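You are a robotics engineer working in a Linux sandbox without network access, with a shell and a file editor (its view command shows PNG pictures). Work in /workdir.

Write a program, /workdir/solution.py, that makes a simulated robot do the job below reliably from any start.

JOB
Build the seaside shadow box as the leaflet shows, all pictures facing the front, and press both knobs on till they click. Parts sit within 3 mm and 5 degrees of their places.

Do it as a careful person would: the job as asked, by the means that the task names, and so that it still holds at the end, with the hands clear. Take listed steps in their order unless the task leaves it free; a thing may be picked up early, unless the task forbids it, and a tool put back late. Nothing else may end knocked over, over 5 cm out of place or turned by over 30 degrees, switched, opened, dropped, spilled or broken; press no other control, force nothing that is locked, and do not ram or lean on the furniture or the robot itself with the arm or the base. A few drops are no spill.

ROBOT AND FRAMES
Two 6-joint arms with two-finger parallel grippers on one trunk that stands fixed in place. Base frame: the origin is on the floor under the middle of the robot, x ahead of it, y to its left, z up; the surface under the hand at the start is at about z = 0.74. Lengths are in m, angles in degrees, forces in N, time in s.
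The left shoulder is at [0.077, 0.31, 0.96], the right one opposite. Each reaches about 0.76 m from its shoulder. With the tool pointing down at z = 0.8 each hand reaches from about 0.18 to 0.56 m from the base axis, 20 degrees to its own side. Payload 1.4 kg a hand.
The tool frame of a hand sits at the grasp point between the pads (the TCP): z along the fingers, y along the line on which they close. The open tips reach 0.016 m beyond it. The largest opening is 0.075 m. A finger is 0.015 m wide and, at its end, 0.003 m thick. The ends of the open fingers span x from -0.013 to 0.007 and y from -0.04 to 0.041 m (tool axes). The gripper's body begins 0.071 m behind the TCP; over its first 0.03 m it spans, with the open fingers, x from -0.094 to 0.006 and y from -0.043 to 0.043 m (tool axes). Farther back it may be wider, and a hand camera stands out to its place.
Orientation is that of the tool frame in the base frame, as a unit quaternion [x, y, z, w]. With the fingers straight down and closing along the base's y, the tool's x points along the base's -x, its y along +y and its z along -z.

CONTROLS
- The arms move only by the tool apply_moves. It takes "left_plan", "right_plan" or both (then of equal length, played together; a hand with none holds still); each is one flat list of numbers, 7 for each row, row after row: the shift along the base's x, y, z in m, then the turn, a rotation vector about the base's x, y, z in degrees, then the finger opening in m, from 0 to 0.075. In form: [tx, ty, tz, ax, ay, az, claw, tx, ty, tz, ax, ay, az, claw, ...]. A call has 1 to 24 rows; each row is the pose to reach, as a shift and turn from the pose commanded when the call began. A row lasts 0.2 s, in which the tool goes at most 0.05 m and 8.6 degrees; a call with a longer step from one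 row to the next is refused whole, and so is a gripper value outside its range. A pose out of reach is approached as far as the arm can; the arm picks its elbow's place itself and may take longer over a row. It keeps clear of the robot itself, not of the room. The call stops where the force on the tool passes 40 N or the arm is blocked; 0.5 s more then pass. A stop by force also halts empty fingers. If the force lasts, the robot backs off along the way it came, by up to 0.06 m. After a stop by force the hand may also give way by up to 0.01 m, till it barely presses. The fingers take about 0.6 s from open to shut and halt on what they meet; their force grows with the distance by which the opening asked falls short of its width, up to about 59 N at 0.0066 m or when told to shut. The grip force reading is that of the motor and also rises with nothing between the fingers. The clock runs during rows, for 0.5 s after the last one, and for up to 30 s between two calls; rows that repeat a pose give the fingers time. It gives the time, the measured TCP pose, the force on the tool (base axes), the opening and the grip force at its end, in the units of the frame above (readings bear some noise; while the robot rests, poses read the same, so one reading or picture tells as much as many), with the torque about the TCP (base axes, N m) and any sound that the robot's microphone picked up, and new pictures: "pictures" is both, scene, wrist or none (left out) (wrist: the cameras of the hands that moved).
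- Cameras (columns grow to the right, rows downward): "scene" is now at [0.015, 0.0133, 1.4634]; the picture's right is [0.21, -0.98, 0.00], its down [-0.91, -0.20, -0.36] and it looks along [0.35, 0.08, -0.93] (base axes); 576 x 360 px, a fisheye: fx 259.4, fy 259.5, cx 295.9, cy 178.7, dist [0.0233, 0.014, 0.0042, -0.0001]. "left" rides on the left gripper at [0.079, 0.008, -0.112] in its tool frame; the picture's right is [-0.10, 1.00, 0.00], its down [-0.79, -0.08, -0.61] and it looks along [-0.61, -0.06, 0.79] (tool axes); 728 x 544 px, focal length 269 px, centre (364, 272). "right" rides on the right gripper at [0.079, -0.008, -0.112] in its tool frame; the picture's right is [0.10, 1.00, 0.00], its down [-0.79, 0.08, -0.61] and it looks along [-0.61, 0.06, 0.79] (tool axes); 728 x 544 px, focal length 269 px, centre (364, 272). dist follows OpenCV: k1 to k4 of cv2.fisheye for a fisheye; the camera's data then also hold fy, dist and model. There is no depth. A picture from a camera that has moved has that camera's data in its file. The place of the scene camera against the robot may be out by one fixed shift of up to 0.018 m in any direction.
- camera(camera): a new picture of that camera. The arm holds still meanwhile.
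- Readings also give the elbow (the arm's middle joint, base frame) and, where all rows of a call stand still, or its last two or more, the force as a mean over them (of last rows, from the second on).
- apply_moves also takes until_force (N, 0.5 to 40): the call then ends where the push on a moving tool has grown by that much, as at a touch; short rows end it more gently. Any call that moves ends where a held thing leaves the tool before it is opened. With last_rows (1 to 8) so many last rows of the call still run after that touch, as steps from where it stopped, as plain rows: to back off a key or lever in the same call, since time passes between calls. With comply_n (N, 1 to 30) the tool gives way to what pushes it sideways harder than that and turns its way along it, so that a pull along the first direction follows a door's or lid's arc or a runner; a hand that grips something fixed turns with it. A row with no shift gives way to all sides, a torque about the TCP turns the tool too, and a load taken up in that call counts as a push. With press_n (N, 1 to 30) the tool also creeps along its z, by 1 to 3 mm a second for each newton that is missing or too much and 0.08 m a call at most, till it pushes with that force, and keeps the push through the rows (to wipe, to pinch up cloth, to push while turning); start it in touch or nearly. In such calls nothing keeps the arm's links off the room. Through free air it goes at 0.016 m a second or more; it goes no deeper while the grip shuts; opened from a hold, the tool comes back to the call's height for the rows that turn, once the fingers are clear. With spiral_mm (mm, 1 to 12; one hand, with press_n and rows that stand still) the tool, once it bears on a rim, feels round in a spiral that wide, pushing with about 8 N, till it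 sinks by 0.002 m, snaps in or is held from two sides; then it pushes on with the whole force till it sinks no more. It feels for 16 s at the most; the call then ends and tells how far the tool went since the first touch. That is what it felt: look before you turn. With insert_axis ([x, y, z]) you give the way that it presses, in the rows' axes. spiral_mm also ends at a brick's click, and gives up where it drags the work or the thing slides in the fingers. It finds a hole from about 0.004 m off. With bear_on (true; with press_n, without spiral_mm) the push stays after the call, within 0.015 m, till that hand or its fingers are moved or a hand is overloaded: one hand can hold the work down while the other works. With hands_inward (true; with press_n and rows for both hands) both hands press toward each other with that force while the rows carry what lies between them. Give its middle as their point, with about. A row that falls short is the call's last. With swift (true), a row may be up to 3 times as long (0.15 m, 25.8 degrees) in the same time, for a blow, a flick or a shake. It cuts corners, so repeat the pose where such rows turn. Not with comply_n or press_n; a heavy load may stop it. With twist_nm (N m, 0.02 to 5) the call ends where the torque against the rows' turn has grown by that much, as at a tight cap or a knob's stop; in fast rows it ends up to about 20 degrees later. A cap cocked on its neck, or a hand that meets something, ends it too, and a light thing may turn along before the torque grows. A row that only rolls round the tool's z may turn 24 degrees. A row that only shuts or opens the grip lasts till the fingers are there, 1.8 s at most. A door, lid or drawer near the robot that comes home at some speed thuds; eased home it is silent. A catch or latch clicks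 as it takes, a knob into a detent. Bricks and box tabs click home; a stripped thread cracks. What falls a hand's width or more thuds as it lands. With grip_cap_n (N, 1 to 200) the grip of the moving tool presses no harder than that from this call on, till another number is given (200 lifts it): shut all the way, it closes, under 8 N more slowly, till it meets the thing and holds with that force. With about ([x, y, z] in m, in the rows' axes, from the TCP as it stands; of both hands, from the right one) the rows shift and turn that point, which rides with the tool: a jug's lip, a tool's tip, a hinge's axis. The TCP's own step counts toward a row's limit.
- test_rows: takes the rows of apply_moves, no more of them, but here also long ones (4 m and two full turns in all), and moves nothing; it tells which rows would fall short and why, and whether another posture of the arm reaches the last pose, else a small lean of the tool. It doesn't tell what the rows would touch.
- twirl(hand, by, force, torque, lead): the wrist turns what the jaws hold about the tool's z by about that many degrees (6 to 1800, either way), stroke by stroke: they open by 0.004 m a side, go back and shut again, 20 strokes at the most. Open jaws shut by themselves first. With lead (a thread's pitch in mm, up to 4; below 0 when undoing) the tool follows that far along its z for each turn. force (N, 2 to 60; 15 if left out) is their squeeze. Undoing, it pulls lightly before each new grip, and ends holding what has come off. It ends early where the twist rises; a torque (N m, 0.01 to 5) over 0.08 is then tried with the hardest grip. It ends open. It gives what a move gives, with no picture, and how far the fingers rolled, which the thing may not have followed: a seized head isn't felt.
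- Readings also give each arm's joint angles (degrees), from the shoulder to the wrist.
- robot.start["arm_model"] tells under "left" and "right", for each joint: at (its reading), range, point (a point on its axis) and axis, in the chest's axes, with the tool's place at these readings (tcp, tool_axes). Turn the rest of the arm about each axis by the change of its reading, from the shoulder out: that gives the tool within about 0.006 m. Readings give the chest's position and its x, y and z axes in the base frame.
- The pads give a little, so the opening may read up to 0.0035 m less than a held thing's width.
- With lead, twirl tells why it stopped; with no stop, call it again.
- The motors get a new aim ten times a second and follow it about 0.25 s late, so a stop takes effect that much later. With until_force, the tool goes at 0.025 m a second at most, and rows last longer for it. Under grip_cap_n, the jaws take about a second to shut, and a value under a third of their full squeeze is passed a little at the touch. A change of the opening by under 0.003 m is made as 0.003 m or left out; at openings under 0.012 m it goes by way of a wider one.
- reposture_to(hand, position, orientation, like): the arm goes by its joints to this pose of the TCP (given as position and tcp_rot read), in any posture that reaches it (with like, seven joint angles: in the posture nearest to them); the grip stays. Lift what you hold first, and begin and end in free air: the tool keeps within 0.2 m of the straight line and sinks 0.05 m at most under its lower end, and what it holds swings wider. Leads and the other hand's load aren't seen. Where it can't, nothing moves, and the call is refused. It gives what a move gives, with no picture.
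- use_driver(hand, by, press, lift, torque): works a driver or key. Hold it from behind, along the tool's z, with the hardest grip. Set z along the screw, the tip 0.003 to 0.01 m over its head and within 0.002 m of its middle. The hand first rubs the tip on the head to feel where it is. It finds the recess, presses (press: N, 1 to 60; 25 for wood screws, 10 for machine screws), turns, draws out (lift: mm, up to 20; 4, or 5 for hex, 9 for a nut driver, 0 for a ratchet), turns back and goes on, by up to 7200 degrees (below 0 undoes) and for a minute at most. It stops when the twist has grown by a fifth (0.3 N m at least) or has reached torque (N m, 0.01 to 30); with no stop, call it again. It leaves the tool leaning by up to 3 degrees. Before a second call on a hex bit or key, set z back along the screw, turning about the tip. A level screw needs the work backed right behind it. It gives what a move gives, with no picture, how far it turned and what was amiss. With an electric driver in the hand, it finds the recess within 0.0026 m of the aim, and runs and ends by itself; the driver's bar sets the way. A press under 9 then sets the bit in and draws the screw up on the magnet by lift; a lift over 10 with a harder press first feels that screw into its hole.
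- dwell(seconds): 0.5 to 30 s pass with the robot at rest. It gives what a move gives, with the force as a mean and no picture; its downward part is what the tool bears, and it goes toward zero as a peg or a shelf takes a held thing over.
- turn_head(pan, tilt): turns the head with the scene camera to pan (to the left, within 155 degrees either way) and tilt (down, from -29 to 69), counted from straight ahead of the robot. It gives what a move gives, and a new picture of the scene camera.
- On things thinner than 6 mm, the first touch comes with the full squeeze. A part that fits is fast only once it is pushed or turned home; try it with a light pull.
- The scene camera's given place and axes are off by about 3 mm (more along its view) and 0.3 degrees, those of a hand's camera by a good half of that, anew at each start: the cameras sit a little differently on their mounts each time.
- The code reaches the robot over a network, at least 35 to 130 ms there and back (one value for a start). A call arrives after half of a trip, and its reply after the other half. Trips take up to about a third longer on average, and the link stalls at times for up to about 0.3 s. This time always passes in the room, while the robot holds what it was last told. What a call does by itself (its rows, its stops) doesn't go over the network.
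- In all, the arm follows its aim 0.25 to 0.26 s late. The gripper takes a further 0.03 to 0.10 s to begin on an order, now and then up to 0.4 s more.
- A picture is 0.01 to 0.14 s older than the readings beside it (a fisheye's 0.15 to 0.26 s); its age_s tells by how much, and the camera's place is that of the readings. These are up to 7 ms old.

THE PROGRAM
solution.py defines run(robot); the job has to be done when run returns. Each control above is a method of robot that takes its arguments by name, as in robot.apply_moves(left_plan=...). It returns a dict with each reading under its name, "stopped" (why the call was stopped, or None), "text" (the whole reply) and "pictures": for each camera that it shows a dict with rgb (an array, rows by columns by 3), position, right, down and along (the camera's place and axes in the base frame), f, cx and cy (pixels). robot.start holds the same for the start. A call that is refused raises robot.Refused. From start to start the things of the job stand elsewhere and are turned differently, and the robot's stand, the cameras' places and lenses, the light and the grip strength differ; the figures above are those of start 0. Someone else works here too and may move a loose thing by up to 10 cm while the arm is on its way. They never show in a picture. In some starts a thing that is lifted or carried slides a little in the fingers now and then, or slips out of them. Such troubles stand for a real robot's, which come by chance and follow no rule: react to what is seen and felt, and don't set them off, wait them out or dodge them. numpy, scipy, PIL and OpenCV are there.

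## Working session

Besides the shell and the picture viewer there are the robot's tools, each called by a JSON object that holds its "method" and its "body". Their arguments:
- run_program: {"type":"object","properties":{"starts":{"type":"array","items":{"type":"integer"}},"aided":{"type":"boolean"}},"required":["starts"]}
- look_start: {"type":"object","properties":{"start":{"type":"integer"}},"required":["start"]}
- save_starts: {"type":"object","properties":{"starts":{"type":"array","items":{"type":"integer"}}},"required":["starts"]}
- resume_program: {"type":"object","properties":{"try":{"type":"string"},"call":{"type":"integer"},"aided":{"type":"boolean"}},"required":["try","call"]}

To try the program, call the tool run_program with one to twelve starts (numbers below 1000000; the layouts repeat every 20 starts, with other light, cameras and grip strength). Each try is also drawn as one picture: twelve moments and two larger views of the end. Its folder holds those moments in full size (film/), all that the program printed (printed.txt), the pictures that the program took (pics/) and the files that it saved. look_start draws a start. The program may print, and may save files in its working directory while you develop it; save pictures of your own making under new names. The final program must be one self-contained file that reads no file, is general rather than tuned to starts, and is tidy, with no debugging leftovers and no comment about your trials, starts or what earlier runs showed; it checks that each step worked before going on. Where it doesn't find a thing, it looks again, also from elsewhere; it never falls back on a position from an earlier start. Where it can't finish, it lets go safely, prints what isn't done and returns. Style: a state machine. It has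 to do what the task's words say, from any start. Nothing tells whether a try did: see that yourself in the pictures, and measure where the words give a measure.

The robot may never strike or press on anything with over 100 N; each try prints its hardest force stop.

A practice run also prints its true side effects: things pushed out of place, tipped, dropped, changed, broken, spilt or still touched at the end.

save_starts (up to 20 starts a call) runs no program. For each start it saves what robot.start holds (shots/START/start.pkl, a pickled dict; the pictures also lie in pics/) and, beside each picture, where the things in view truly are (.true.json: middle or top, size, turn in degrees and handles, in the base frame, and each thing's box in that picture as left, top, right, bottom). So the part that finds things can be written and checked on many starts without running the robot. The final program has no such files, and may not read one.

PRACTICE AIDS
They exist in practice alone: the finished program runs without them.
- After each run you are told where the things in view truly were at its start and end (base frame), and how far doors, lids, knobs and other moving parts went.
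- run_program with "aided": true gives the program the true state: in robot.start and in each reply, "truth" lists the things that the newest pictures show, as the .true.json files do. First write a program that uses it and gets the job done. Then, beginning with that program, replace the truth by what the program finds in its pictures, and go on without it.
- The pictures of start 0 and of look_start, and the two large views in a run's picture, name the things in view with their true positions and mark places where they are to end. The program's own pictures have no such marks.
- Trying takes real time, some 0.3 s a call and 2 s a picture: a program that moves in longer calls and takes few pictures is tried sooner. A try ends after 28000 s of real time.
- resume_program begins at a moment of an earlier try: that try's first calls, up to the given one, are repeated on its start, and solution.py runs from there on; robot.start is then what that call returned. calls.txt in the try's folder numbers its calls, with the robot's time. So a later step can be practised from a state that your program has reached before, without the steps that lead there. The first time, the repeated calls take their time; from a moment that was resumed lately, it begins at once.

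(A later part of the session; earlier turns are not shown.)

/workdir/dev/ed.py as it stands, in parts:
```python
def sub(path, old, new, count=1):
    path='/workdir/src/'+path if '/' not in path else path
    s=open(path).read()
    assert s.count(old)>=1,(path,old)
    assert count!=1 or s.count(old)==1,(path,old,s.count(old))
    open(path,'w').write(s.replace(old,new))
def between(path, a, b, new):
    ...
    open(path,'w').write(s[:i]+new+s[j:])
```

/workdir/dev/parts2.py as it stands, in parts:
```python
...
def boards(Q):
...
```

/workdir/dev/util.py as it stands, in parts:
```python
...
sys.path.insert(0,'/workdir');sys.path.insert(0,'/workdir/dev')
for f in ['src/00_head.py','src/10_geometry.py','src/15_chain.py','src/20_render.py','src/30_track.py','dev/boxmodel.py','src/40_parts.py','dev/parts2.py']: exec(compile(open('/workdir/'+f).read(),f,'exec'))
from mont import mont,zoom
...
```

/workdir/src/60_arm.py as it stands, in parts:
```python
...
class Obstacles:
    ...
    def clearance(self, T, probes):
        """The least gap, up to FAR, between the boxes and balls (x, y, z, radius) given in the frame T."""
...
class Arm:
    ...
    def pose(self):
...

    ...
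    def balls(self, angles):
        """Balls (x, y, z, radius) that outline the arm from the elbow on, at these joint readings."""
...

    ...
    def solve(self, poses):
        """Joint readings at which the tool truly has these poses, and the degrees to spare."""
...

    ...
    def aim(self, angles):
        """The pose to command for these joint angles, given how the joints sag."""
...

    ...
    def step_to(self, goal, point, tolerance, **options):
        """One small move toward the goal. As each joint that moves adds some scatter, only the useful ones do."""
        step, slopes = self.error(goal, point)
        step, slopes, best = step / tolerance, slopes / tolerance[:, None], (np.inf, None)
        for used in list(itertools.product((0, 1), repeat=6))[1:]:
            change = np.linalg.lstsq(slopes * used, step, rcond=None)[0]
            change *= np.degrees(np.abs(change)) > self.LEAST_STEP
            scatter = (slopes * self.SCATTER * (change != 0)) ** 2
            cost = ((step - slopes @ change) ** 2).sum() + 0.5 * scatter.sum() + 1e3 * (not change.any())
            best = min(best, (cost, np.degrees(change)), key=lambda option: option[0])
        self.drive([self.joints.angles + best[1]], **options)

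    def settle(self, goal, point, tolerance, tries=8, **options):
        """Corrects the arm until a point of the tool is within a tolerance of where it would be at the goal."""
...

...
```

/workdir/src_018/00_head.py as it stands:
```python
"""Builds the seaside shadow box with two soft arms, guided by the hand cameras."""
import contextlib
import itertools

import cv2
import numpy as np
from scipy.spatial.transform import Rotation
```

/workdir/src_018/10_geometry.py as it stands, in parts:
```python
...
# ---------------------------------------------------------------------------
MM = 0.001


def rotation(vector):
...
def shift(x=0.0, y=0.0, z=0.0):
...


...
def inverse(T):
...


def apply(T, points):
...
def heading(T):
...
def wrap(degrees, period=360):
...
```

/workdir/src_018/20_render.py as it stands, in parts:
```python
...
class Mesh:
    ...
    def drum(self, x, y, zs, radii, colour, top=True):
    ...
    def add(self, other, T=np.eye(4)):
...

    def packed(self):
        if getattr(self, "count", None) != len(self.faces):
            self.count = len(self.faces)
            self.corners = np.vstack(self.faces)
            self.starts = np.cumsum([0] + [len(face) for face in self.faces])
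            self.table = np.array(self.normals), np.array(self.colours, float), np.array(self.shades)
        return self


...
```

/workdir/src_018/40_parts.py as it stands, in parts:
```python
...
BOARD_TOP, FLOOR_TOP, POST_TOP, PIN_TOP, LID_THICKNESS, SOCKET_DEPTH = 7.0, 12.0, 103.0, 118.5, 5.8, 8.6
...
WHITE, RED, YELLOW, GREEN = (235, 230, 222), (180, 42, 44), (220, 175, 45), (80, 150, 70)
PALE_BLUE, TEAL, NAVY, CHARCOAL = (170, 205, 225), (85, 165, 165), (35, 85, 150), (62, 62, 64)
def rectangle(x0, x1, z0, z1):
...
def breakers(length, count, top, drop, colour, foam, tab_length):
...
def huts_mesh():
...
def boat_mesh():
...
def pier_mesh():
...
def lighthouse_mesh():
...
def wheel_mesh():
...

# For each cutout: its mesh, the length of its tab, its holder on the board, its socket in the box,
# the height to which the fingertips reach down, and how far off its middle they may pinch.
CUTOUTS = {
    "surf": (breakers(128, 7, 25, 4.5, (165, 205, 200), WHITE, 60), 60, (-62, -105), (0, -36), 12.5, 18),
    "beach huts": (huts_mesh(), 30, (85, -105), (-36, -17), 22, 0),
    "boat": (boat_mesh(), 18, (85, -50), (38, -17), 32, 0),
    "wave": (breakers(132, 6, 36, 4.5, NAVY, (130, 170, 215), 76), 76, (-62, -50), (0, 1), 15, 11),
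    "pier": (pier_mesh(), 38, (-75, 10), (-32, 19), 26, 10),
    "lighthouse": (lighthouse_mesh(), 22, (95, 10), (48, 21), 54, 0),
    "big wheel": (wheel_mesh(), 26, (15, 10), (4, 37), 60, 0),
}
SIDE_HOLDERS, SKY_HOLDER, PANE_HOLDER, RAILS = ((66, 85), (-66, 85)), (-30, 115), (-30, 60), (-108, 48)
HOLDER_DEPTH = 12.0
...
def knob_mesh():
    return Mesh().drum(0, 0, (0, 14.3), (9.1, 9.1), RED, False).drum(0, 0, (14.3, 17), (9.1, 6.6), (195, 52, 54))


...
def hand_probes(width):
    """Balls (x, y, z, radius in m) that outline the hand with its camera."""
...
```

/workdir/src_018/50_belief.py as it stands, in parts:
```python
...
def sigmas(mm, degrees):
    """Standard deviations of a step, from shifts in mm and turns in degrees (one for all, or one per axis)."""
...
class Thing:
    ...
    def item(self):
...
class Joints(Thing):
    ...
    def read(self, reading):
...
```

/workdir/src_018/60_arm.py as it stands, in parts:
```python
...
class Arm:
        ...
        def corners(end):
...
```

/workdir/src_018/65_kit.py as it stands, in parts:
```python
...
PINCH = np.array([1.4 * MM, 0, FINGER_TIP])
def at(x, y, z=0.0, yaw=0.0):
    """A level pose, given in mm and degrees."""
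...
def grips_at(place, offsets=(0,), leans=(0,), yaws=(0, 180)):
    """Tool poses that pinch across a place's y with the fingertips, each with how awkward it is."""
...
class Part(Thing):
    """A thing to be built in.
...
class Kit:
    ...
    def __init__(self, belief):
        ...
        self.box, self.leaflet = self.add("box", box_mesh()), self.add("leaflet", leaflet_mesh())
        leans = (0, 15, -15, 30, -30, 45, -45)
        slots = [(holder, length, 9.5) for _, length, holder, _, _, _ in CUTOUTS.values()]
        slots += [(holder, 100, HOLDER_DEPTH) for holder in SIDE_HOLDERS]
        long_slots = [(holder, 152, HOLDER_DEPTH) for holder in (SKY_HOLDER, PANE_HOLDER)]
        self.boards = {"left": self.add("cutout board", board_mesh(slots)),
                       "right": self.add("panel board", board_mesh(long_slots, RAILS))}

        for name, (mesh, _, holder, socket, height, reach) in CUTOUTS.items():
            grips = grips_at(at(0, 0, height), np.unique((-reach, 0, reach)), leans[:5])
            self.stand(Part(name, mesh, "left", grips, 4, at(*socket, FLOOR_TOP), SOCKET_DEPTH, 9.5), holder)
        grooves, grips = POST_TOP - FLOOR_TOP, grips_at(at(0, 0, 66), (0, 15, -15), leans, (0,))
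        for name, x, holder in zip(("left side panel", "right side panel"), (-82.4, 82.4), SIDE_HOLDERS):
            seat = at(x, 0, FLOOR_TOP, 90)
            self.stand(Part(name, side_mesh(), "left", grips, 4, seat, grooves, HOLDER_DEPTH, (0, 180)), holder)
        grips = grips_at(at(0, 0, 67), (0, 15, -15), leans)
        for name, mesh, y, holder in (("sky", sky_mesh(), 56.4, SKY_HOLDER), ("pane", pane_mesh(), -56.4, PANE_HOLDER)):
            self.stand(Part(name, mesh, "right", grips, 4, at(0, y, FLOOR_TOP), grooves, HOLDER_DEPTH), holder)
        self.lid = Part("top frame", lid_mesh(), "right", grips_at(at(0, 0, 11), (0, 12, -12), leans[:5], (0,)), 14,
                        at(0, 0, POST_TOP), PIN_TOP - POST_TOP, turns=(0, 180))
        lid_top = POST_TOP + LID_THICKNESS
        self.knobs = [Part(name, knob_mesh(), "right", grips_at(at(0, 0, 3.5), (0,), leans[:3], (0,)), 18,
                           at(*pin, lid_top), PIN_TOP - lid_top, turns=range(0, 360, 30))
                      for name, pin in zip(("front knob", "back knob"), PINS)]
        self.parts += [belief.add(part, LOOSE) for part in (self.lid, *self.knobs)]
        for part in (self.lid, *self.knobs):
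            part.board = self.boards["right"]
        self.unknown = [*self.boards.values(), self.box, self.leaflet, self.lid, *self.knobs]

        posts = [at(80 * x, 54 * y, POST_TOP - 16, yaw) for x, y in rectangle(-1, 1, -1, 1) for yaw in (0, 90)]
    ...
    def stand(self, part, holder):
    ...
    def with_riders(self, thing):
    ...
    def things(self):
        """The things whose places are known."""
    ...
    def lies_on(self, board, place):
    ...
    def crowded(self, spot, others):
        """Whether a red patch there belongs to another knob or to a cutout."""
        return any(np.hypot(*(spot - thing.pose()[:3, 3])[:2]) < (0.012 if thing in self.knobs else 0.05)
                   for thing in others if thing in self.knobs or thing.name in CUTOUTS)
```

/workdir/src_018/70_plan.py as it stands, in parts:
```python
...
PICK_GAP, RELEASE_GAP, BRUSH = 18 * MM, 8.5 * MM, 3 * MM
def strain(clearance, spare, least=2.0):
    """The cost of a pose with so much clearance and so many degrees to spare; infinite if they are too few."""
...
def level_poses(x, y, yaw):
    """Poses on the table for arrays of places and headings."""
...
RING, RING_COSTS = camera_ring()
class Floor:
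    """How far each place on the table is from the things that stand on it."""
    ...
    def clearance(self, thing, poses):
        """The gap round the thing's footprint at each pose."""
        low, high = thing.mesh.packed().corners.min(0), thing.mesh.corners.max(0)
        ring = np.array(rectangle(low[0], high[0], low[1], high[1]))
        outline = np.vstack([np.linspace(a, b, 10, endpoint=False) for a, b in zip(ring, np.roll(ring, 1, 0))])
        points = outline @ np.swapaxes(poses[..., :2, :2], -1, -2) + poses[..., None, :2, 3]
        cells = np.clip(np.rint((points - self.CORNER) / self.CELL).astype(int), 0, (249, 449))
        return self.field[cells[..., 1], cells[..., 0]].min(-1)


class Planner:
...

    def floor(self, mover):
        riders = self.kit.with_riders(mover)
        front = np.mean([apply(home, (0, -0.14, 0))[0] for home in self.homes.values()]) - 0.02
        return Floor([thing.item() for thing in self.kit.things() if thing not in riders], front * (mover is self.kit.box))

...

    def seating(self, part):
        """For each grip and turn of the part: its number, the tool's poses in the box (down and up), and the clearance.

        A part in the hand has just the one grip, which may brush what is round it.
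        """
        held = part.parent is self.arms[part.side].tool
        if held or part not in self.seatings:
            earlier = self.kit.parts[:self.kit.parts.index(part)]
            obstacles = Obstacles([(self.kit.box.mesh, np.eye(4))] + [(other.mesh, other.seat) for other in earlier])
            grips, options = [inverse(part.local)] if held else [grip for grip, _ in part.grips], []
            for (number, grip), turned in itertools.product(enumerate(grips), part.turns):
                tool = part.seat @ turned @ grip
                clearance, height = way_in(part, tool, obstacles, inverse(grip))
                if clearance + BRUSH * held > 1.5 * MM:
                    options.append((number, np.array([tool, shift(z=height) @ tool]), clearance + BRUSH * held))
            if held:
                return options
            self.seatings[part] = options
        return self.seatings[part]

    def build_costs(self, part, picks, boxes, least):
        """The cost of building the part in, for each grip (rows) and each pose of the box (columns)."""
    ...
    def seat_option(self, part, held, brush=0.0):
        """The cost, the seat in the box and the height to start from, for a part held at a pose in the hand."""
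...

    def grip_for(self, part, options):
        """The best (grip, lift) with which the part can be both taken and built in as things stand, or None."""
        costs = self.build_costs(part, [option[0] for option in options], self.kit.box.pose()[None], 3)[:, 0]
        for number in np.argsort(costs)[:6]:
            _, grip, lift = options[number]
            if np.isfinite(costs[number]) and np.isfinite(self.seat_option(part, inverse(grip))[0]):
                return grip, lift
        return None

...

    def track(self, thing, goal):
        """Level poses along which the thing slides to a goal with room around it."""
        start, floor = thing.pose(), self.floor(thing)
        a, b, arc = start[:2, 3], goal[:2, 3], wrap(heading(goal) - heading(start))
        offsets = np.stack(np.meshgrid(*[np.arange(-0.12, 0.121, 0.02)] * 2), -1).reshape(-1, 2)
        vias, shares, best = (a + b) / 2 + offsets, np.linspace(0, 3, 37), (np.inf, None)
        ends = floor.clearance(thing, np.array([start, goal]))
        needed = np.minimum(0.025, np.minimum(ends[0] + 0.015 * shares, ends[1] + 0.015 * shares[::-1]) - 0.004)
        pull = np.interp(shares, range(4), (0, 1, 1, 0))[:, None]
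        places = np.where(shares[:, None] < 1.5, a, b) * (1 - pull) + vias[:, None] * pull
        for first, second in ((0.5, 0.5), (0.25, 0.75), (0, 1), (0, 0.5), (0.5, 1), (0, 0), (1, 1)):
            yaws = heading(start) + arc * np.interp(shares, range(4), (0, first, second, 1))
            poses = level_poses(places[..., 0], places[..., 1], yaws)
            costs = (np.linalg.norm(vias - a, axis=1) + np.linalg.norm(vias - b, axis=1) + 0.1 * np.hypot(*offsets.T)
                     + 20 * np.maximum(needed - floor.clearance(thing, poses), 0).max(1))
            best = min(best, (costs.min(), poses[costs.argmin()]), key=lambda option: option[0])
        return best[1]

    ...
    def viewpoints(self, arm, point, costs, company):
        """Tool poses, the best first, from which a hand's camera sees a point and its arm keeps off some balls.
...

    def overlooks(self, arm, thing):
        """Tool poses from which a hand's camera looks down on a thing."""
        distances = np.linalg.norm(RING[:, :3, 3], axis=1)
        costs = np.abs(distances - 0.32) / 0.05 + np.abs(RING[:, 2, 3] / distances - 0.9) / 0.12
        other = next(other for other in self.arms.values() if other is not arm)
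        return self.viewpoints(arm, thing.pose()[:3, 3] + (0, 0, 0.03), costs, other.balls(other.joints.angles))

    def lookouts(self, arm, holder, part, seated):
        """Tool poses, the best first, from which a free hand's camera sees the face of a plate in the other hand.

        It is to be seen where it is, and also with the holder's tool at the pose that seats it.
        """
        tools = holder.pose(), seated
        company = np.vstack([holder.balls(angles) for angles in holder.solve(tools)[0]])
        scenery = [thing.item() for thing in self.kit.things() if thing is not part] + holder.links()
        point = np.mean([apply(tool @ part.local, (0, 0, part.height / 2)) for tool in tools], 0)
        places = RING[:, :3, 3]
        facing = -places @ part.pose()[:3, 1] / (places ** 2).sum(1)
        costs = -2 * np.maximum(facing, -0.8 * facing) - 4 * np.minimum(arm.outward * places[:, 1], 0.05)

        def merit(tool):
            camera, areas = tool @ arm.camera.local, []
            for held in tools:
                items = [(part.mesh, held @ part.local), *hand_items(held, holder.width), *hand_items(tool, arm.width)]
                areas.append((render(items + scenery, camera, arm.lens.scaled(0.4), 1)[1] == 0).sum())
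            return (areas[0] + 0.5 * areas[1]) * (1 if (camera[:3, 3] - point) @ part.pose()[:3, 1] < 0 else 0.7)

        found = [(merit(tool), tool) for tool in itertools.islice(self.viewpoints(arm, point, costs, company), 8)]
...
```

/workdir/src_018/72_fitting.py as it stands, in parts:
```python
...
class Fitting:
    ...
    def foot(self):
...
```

```bash
cd /workdir && cp -r src src_020 && cat > /tmp/e1.py <<'EOF'
exec(open('/workdir/dev/ed.py').read())
# ---- parts
between('40_parts.py', '# For each cutout: its mesh', 'SIDE_HOLDERS, SKY_HOLDER', '''# For each cutout: its mesh, the length of its tab, its holder on the board, its socket in the box,
# the height to which the fingertips reach down, and where along it they may pinch.
CUTOUTS = {
    "surf": (breakers(128, 7, 25, 4.5, (165, 205, 200), WHITE, 60), 60, (-62, -105), (0, -36), 12.5, (-18, 0, 18)),
    "beach huts": (huts_mesh(), 30, (85, -105), (-36, -17), 27, (0,)),
    "boat": (boat_mesh(), 18, (85, -50), (38, -17), 32, (0,)),
    "wave": (breakers(132, 6, 36, 4.5, NAVY, (130, 170, 215), 76), 76, (-62, -50), (0, 1), 19, (-11, 0, 5, 11)),
    "pier": (pier_mesh(), 38, (-75, 10), (-32, 19), 37, (-12,)),
    "lighthouse": (lighthouse_mesh(), 22, (95, 10), (48, 21), 54, (0,)),
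    "big wheel": (wheel_mesh(), 26, (15, 10), (4, 37), 60, (0,)),
}
''')
sub('40_parts.py', '(9.1, 9.1), RED, False).drum(0, 0, (14.3, 17), (9.1, 6.6)', '(9, 9), RED, False).drum(0, 0, (14.3, 17), (9, 6.6)')
sub('20_render.py', '''    def packed(self):''', '''    def footprint(self):
        """The corners of the rectangle on which the mesh stands."""
        low, high = self.packed().corners.min(0), self.corners.max(0)
        return np.array([(low[0], low[1], 0), (high[0], low[1], 0), (high[0], high[1], 0), (low[0], high[1], 0)])

    def packed(self):''')
# ---- kit
sub('65_kit.py', '''        for name, (mesh, _, holder, socket, height, reach) in CUTOUTS.items():
            grips = grips_at(at(0, 0, height), np.unique((-reach, 0, reach)), leans[:5])
            self.stand(Part(name, mesh, "left", grips, 4, at(*socket, FLOOR_TOP), SOCKET_DEPTH, 9.5), holder)
''', '''        for name, (mesh, _, holder, socket, height, offsets) in CUTOUTS.items():
            grips = grips_at(at(0, 0, height), offsets, leans[:5])
            self.stand(Part(name, mesh, "left", grips, 4, at(*socket, FLOOR_TOP), SOCKET_DEPTH, 9.5), holder)
        self.cutouts = list(self.parts)
''')
sub('65_kit.py', 'grips = grips_at(at(0, 0, 67), (0, 15, -15), leans)', 'grips = grips_at(at(0, 0, 67), (0, 15, -15, 35, -35), leans)')
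sub('65_kit.py', '''        self.lid = Part("top frame"''', '''        self.pane = self.parts[-1]
        self.lid = Part("top frame"''')
sub('65_kit.py', 'grips_at(at(0, 0, 3.5), (0,)', 'grips_at(at(0, 0, 4), (0,)')
sub('65_kit.py', 'if thing in self.knobs or thing.name in CUTOUTS)', 'if thing in self.knobs + self.cutouts)')
# ---- plan
sub('70_plan.py', '''        low, high = thing.mesh.packed().corners.min(0), thing.mesh.corners.max(0)
        ring = np.array(rectangle(low[0], high[0], low[1], high[1]))
''', '''        ring = thing.mesh.footprint()[:, :2]
''')
between('70_plan.py', '    def floor(self, mover):', '    def seating(self, part):', '''    def front(self):
        """How near to the robot the box may come: the table's edge lies a little before the boards."""
        return max(0.18, np.mean([apply(home, (0, -0.14, 0))[0] for home in self.homes.values()]) - 0.055)

    def floor(self, mover):
        riders = self.kit.with_riders(mover)
        items = [thing.item() for thing in self.kit.things() if thing not in riders]
        return Floor(items, self.front() if mover is self.kit.box else 0)

    def opening(self, part, tool, lift):
        """The opening that leaves the most room on both sides of the fingers, on their way up from a part."""
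        obstacles = self.obstacles(without=[part])

        def tightness(extra):
            hand = hand_probes(part.thickness + extra)
            outside = min(obstacles.clearance(shift(z=z) @ tool, hand) for z in np.linspace(0, lift, 4))
            return 2 / extra + 1 / max(outside, 0.1 * MM)

        return part.thickness + min((RELEASE_GAP, 12 * MM, PICK_GAP, 24 * MM), key=tightness)

    def pick_options(self, part, least=2.0, move=np.eye(4)):
        """For each grip, the cost of taking the part (moved, if a move is given), the grip to use, and the lift."""
        arm, obstacles, options = self.arms[part.side], self.obstacles(without=[part]), []
        if part.parent is arm.tool:
            return [(0.0, inverse(part.local), 0.0)]
        hand = hand_probes(part.thickness + (RELEASE_GAP if part.parent is self.kit.box else PICK_GAP))
        usable = {option[0] for option in self.seating(part)}
        for number, (grip, awkward) in enumerate(part.grips):
            lift = max(part.height - apply(grip, PINCH)[2], part.depth) + 0.016
            best = np.inf, grip, lift
            for turned in part.turns * (number in usable):
                tools = [shift(z=z) @ part.pose() @ turned @ grip for z in (0, lift / 2, lift)]
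                spare = arm.solve(move @ tools)[1].min()
                if spare > least:
                    cost = awkward + strain(min(obstacles.clearance(tool, hand) for tool in tools), spare)
                    best = min(best, (cost, turned @ grip, lift), key=cost_of)
            options.append(best)
        return options

    def pick_costs(self, part, least=2.0, move=np.eye(4)):
        return np.array([cost for cost, _, _ in self.pick_options(part, least, move)])

''')
between('70_plan.py', '    def grip_for(self, part, options):', '    def track(self, thing, goal):', '''    def grip_for(self, part):
        """The best (grip, lift) with which the part can be both taken and built in as things stand, or None."""
        options = self.pick_options(part)
        costs = self.build_costs(part, list(map(cost_of, options)), self.kit.box.pose()[None], 3)[:, 0]
        for number in np.argsort(costs)[:6]:
            _, grip, lift = options[number]
            if np.isfinite(costs[number]) and np.isfinite(self.seat_option(part, inverse(grip))[0]):
                return grip, lift
        return None

    def box_goal(self, parts, inertia=None):
        """A new pose of the box at which as many as can be of the next parts go in with ease, or None.

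        With inertia the present pose competes too, by that much cheaper, and None is given if it wins.
        """
        box, here = self.kit.box, self.kit.box.pose()
        middle = np.mean([home[1, 3] for home in self.homes.values()])
        x, y, yaw = (values.ravel() for values in np.meshgrid(
            self.front() + np.arange(0.07, 0.27, 0.01), middle + np.arange(-0.16, 0.17, 0.02), np.arange(0, 360, 7.5)))
        boxes = level_poses(x, y, yaw)
        room, behind = self.floor(box).clearance(box, boxes), Floor([self.kit.leaflet.item()], 0).clearance(box, boxes)
        effort = np.abs(wrap(yaw - heading(here))) / 60 + 8 * np.hypot(x - here[0, 3], y - here[1, 3])
        free = (room > 0.012) & (behind > 0.035)
        boxes, total = boxes[free], (effort + 0.06 / np.clip(room, MM, 0.05))[free]
        least = np.full(len(boxes), 4.5)
        if inertia is not None:
            boxes, total, least = np.vstack([boxes, [here]]), np.r_[total, -inertia], np.r_[least, 3]
        for part in parts:
            picks = self.pick_costs(part)
            if np.isinf(picks.min()):
                picks = [3 * awkward for _, awkward in part.grips]
            costs = self.build_costs(part, picks, boxes, least).min(0)
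            served = np.isfinite(costs)
            if not served.any():
                if part is parts[0]:
                    return None
                break
            boxes, total, least = boxes[served], (total + 0.4 * costs)[served], least[served]
        goal = boxes[total.argmin()]
        return None if np.array_equal(goal, here) else goal

    def board_goal(self, board, parts):
        """The nearest pose of a board at which its next part, and if can be the rest, are in easy reach; or None."""
        parts = [part for part in parts if part is parts[0] or part.parent is board]
        room = 0.1 + apply(inverse(self.homes[board]), board.pose()[:3, 3])[1]
        if self.kit.lies_on(board, parts[0].pose()[:3, 3]):
            for wanted, least, pull in itertools.product((parts, parts[:1]), (11, 7), np.arange(0.02, room, 0.01)):
                goal = board.pose() @ shift(y=-pull)
                move = goal @ inverse(board.pose())
                if all(np.isfinite(self.pick_costs(part, least, move).min()) for part in wanted):
                    return goal
        return None

''')
between('70_plan.py', '    def overlooks(self, arm, thing):', '    def lookouts(', '''    def overlooks(self, arm, place, distance=0.32, steepness=0.9):
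        """Tool poses from which a hand's camera looks down on a place, from about a distance and a sine of elevation."""
        distances = np.linalg.norm(RING[:, :3, 3], axis=1)
        costs = np.abs(distances - distance) / 0.05 + np.abs(RING[:, 2, 3] / distances - steepness) / 0.1
        other = next(other for other in self.arms.values() if other is not arm)
        return self.viewpoints(arm, np.add(place, (0, 0, 0.03)), costs, other.balls(other.joints.angles))

''')
s=open('/workdir/src/70_plan.py').read().replace('key=lambda option: option[0]','key=cost_of');open('/workdir/src/70_plan.py','w').write(s)
for f in ('60_arm.py','75_crew.py'):
    s=open('/workdir/src/'+f).read().replace('key=lambda option: option[0]','key=cost_of');open('/workdir/src/'+f,'w').write(s)
sub('00_head.py', 'import itertools\n', 'import itertools\nimport operator\n')
sub('10_geometry.py', 'MM = 0.001\n', 'MM = 0.001\ncost_of = operator.itemgetter(0)\n')
# ---- fitting
s=open('/workdir/src/72_fitting.py').read().rstrip('\n')+'''

    def square(self):
        """Stands a seated plate upright in the play of its socket, by turning it about its foot."""
        beside = self.part.pose()[:3, 3] - (self.base.pose() @ self.seat)[:3, 3]
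        self.arm.settle(shift(*beside) @ self.aim(0), self.foot(), sigmas(3, (1.5, 3, 3)), 3, free=False)


'''
open('/workdir/src/72_fitting.py','w').write(s)
EOF
python3 /tmp/e1.py && grep -n "cost_of" src/*.py | wc -l
```

```text
8
```

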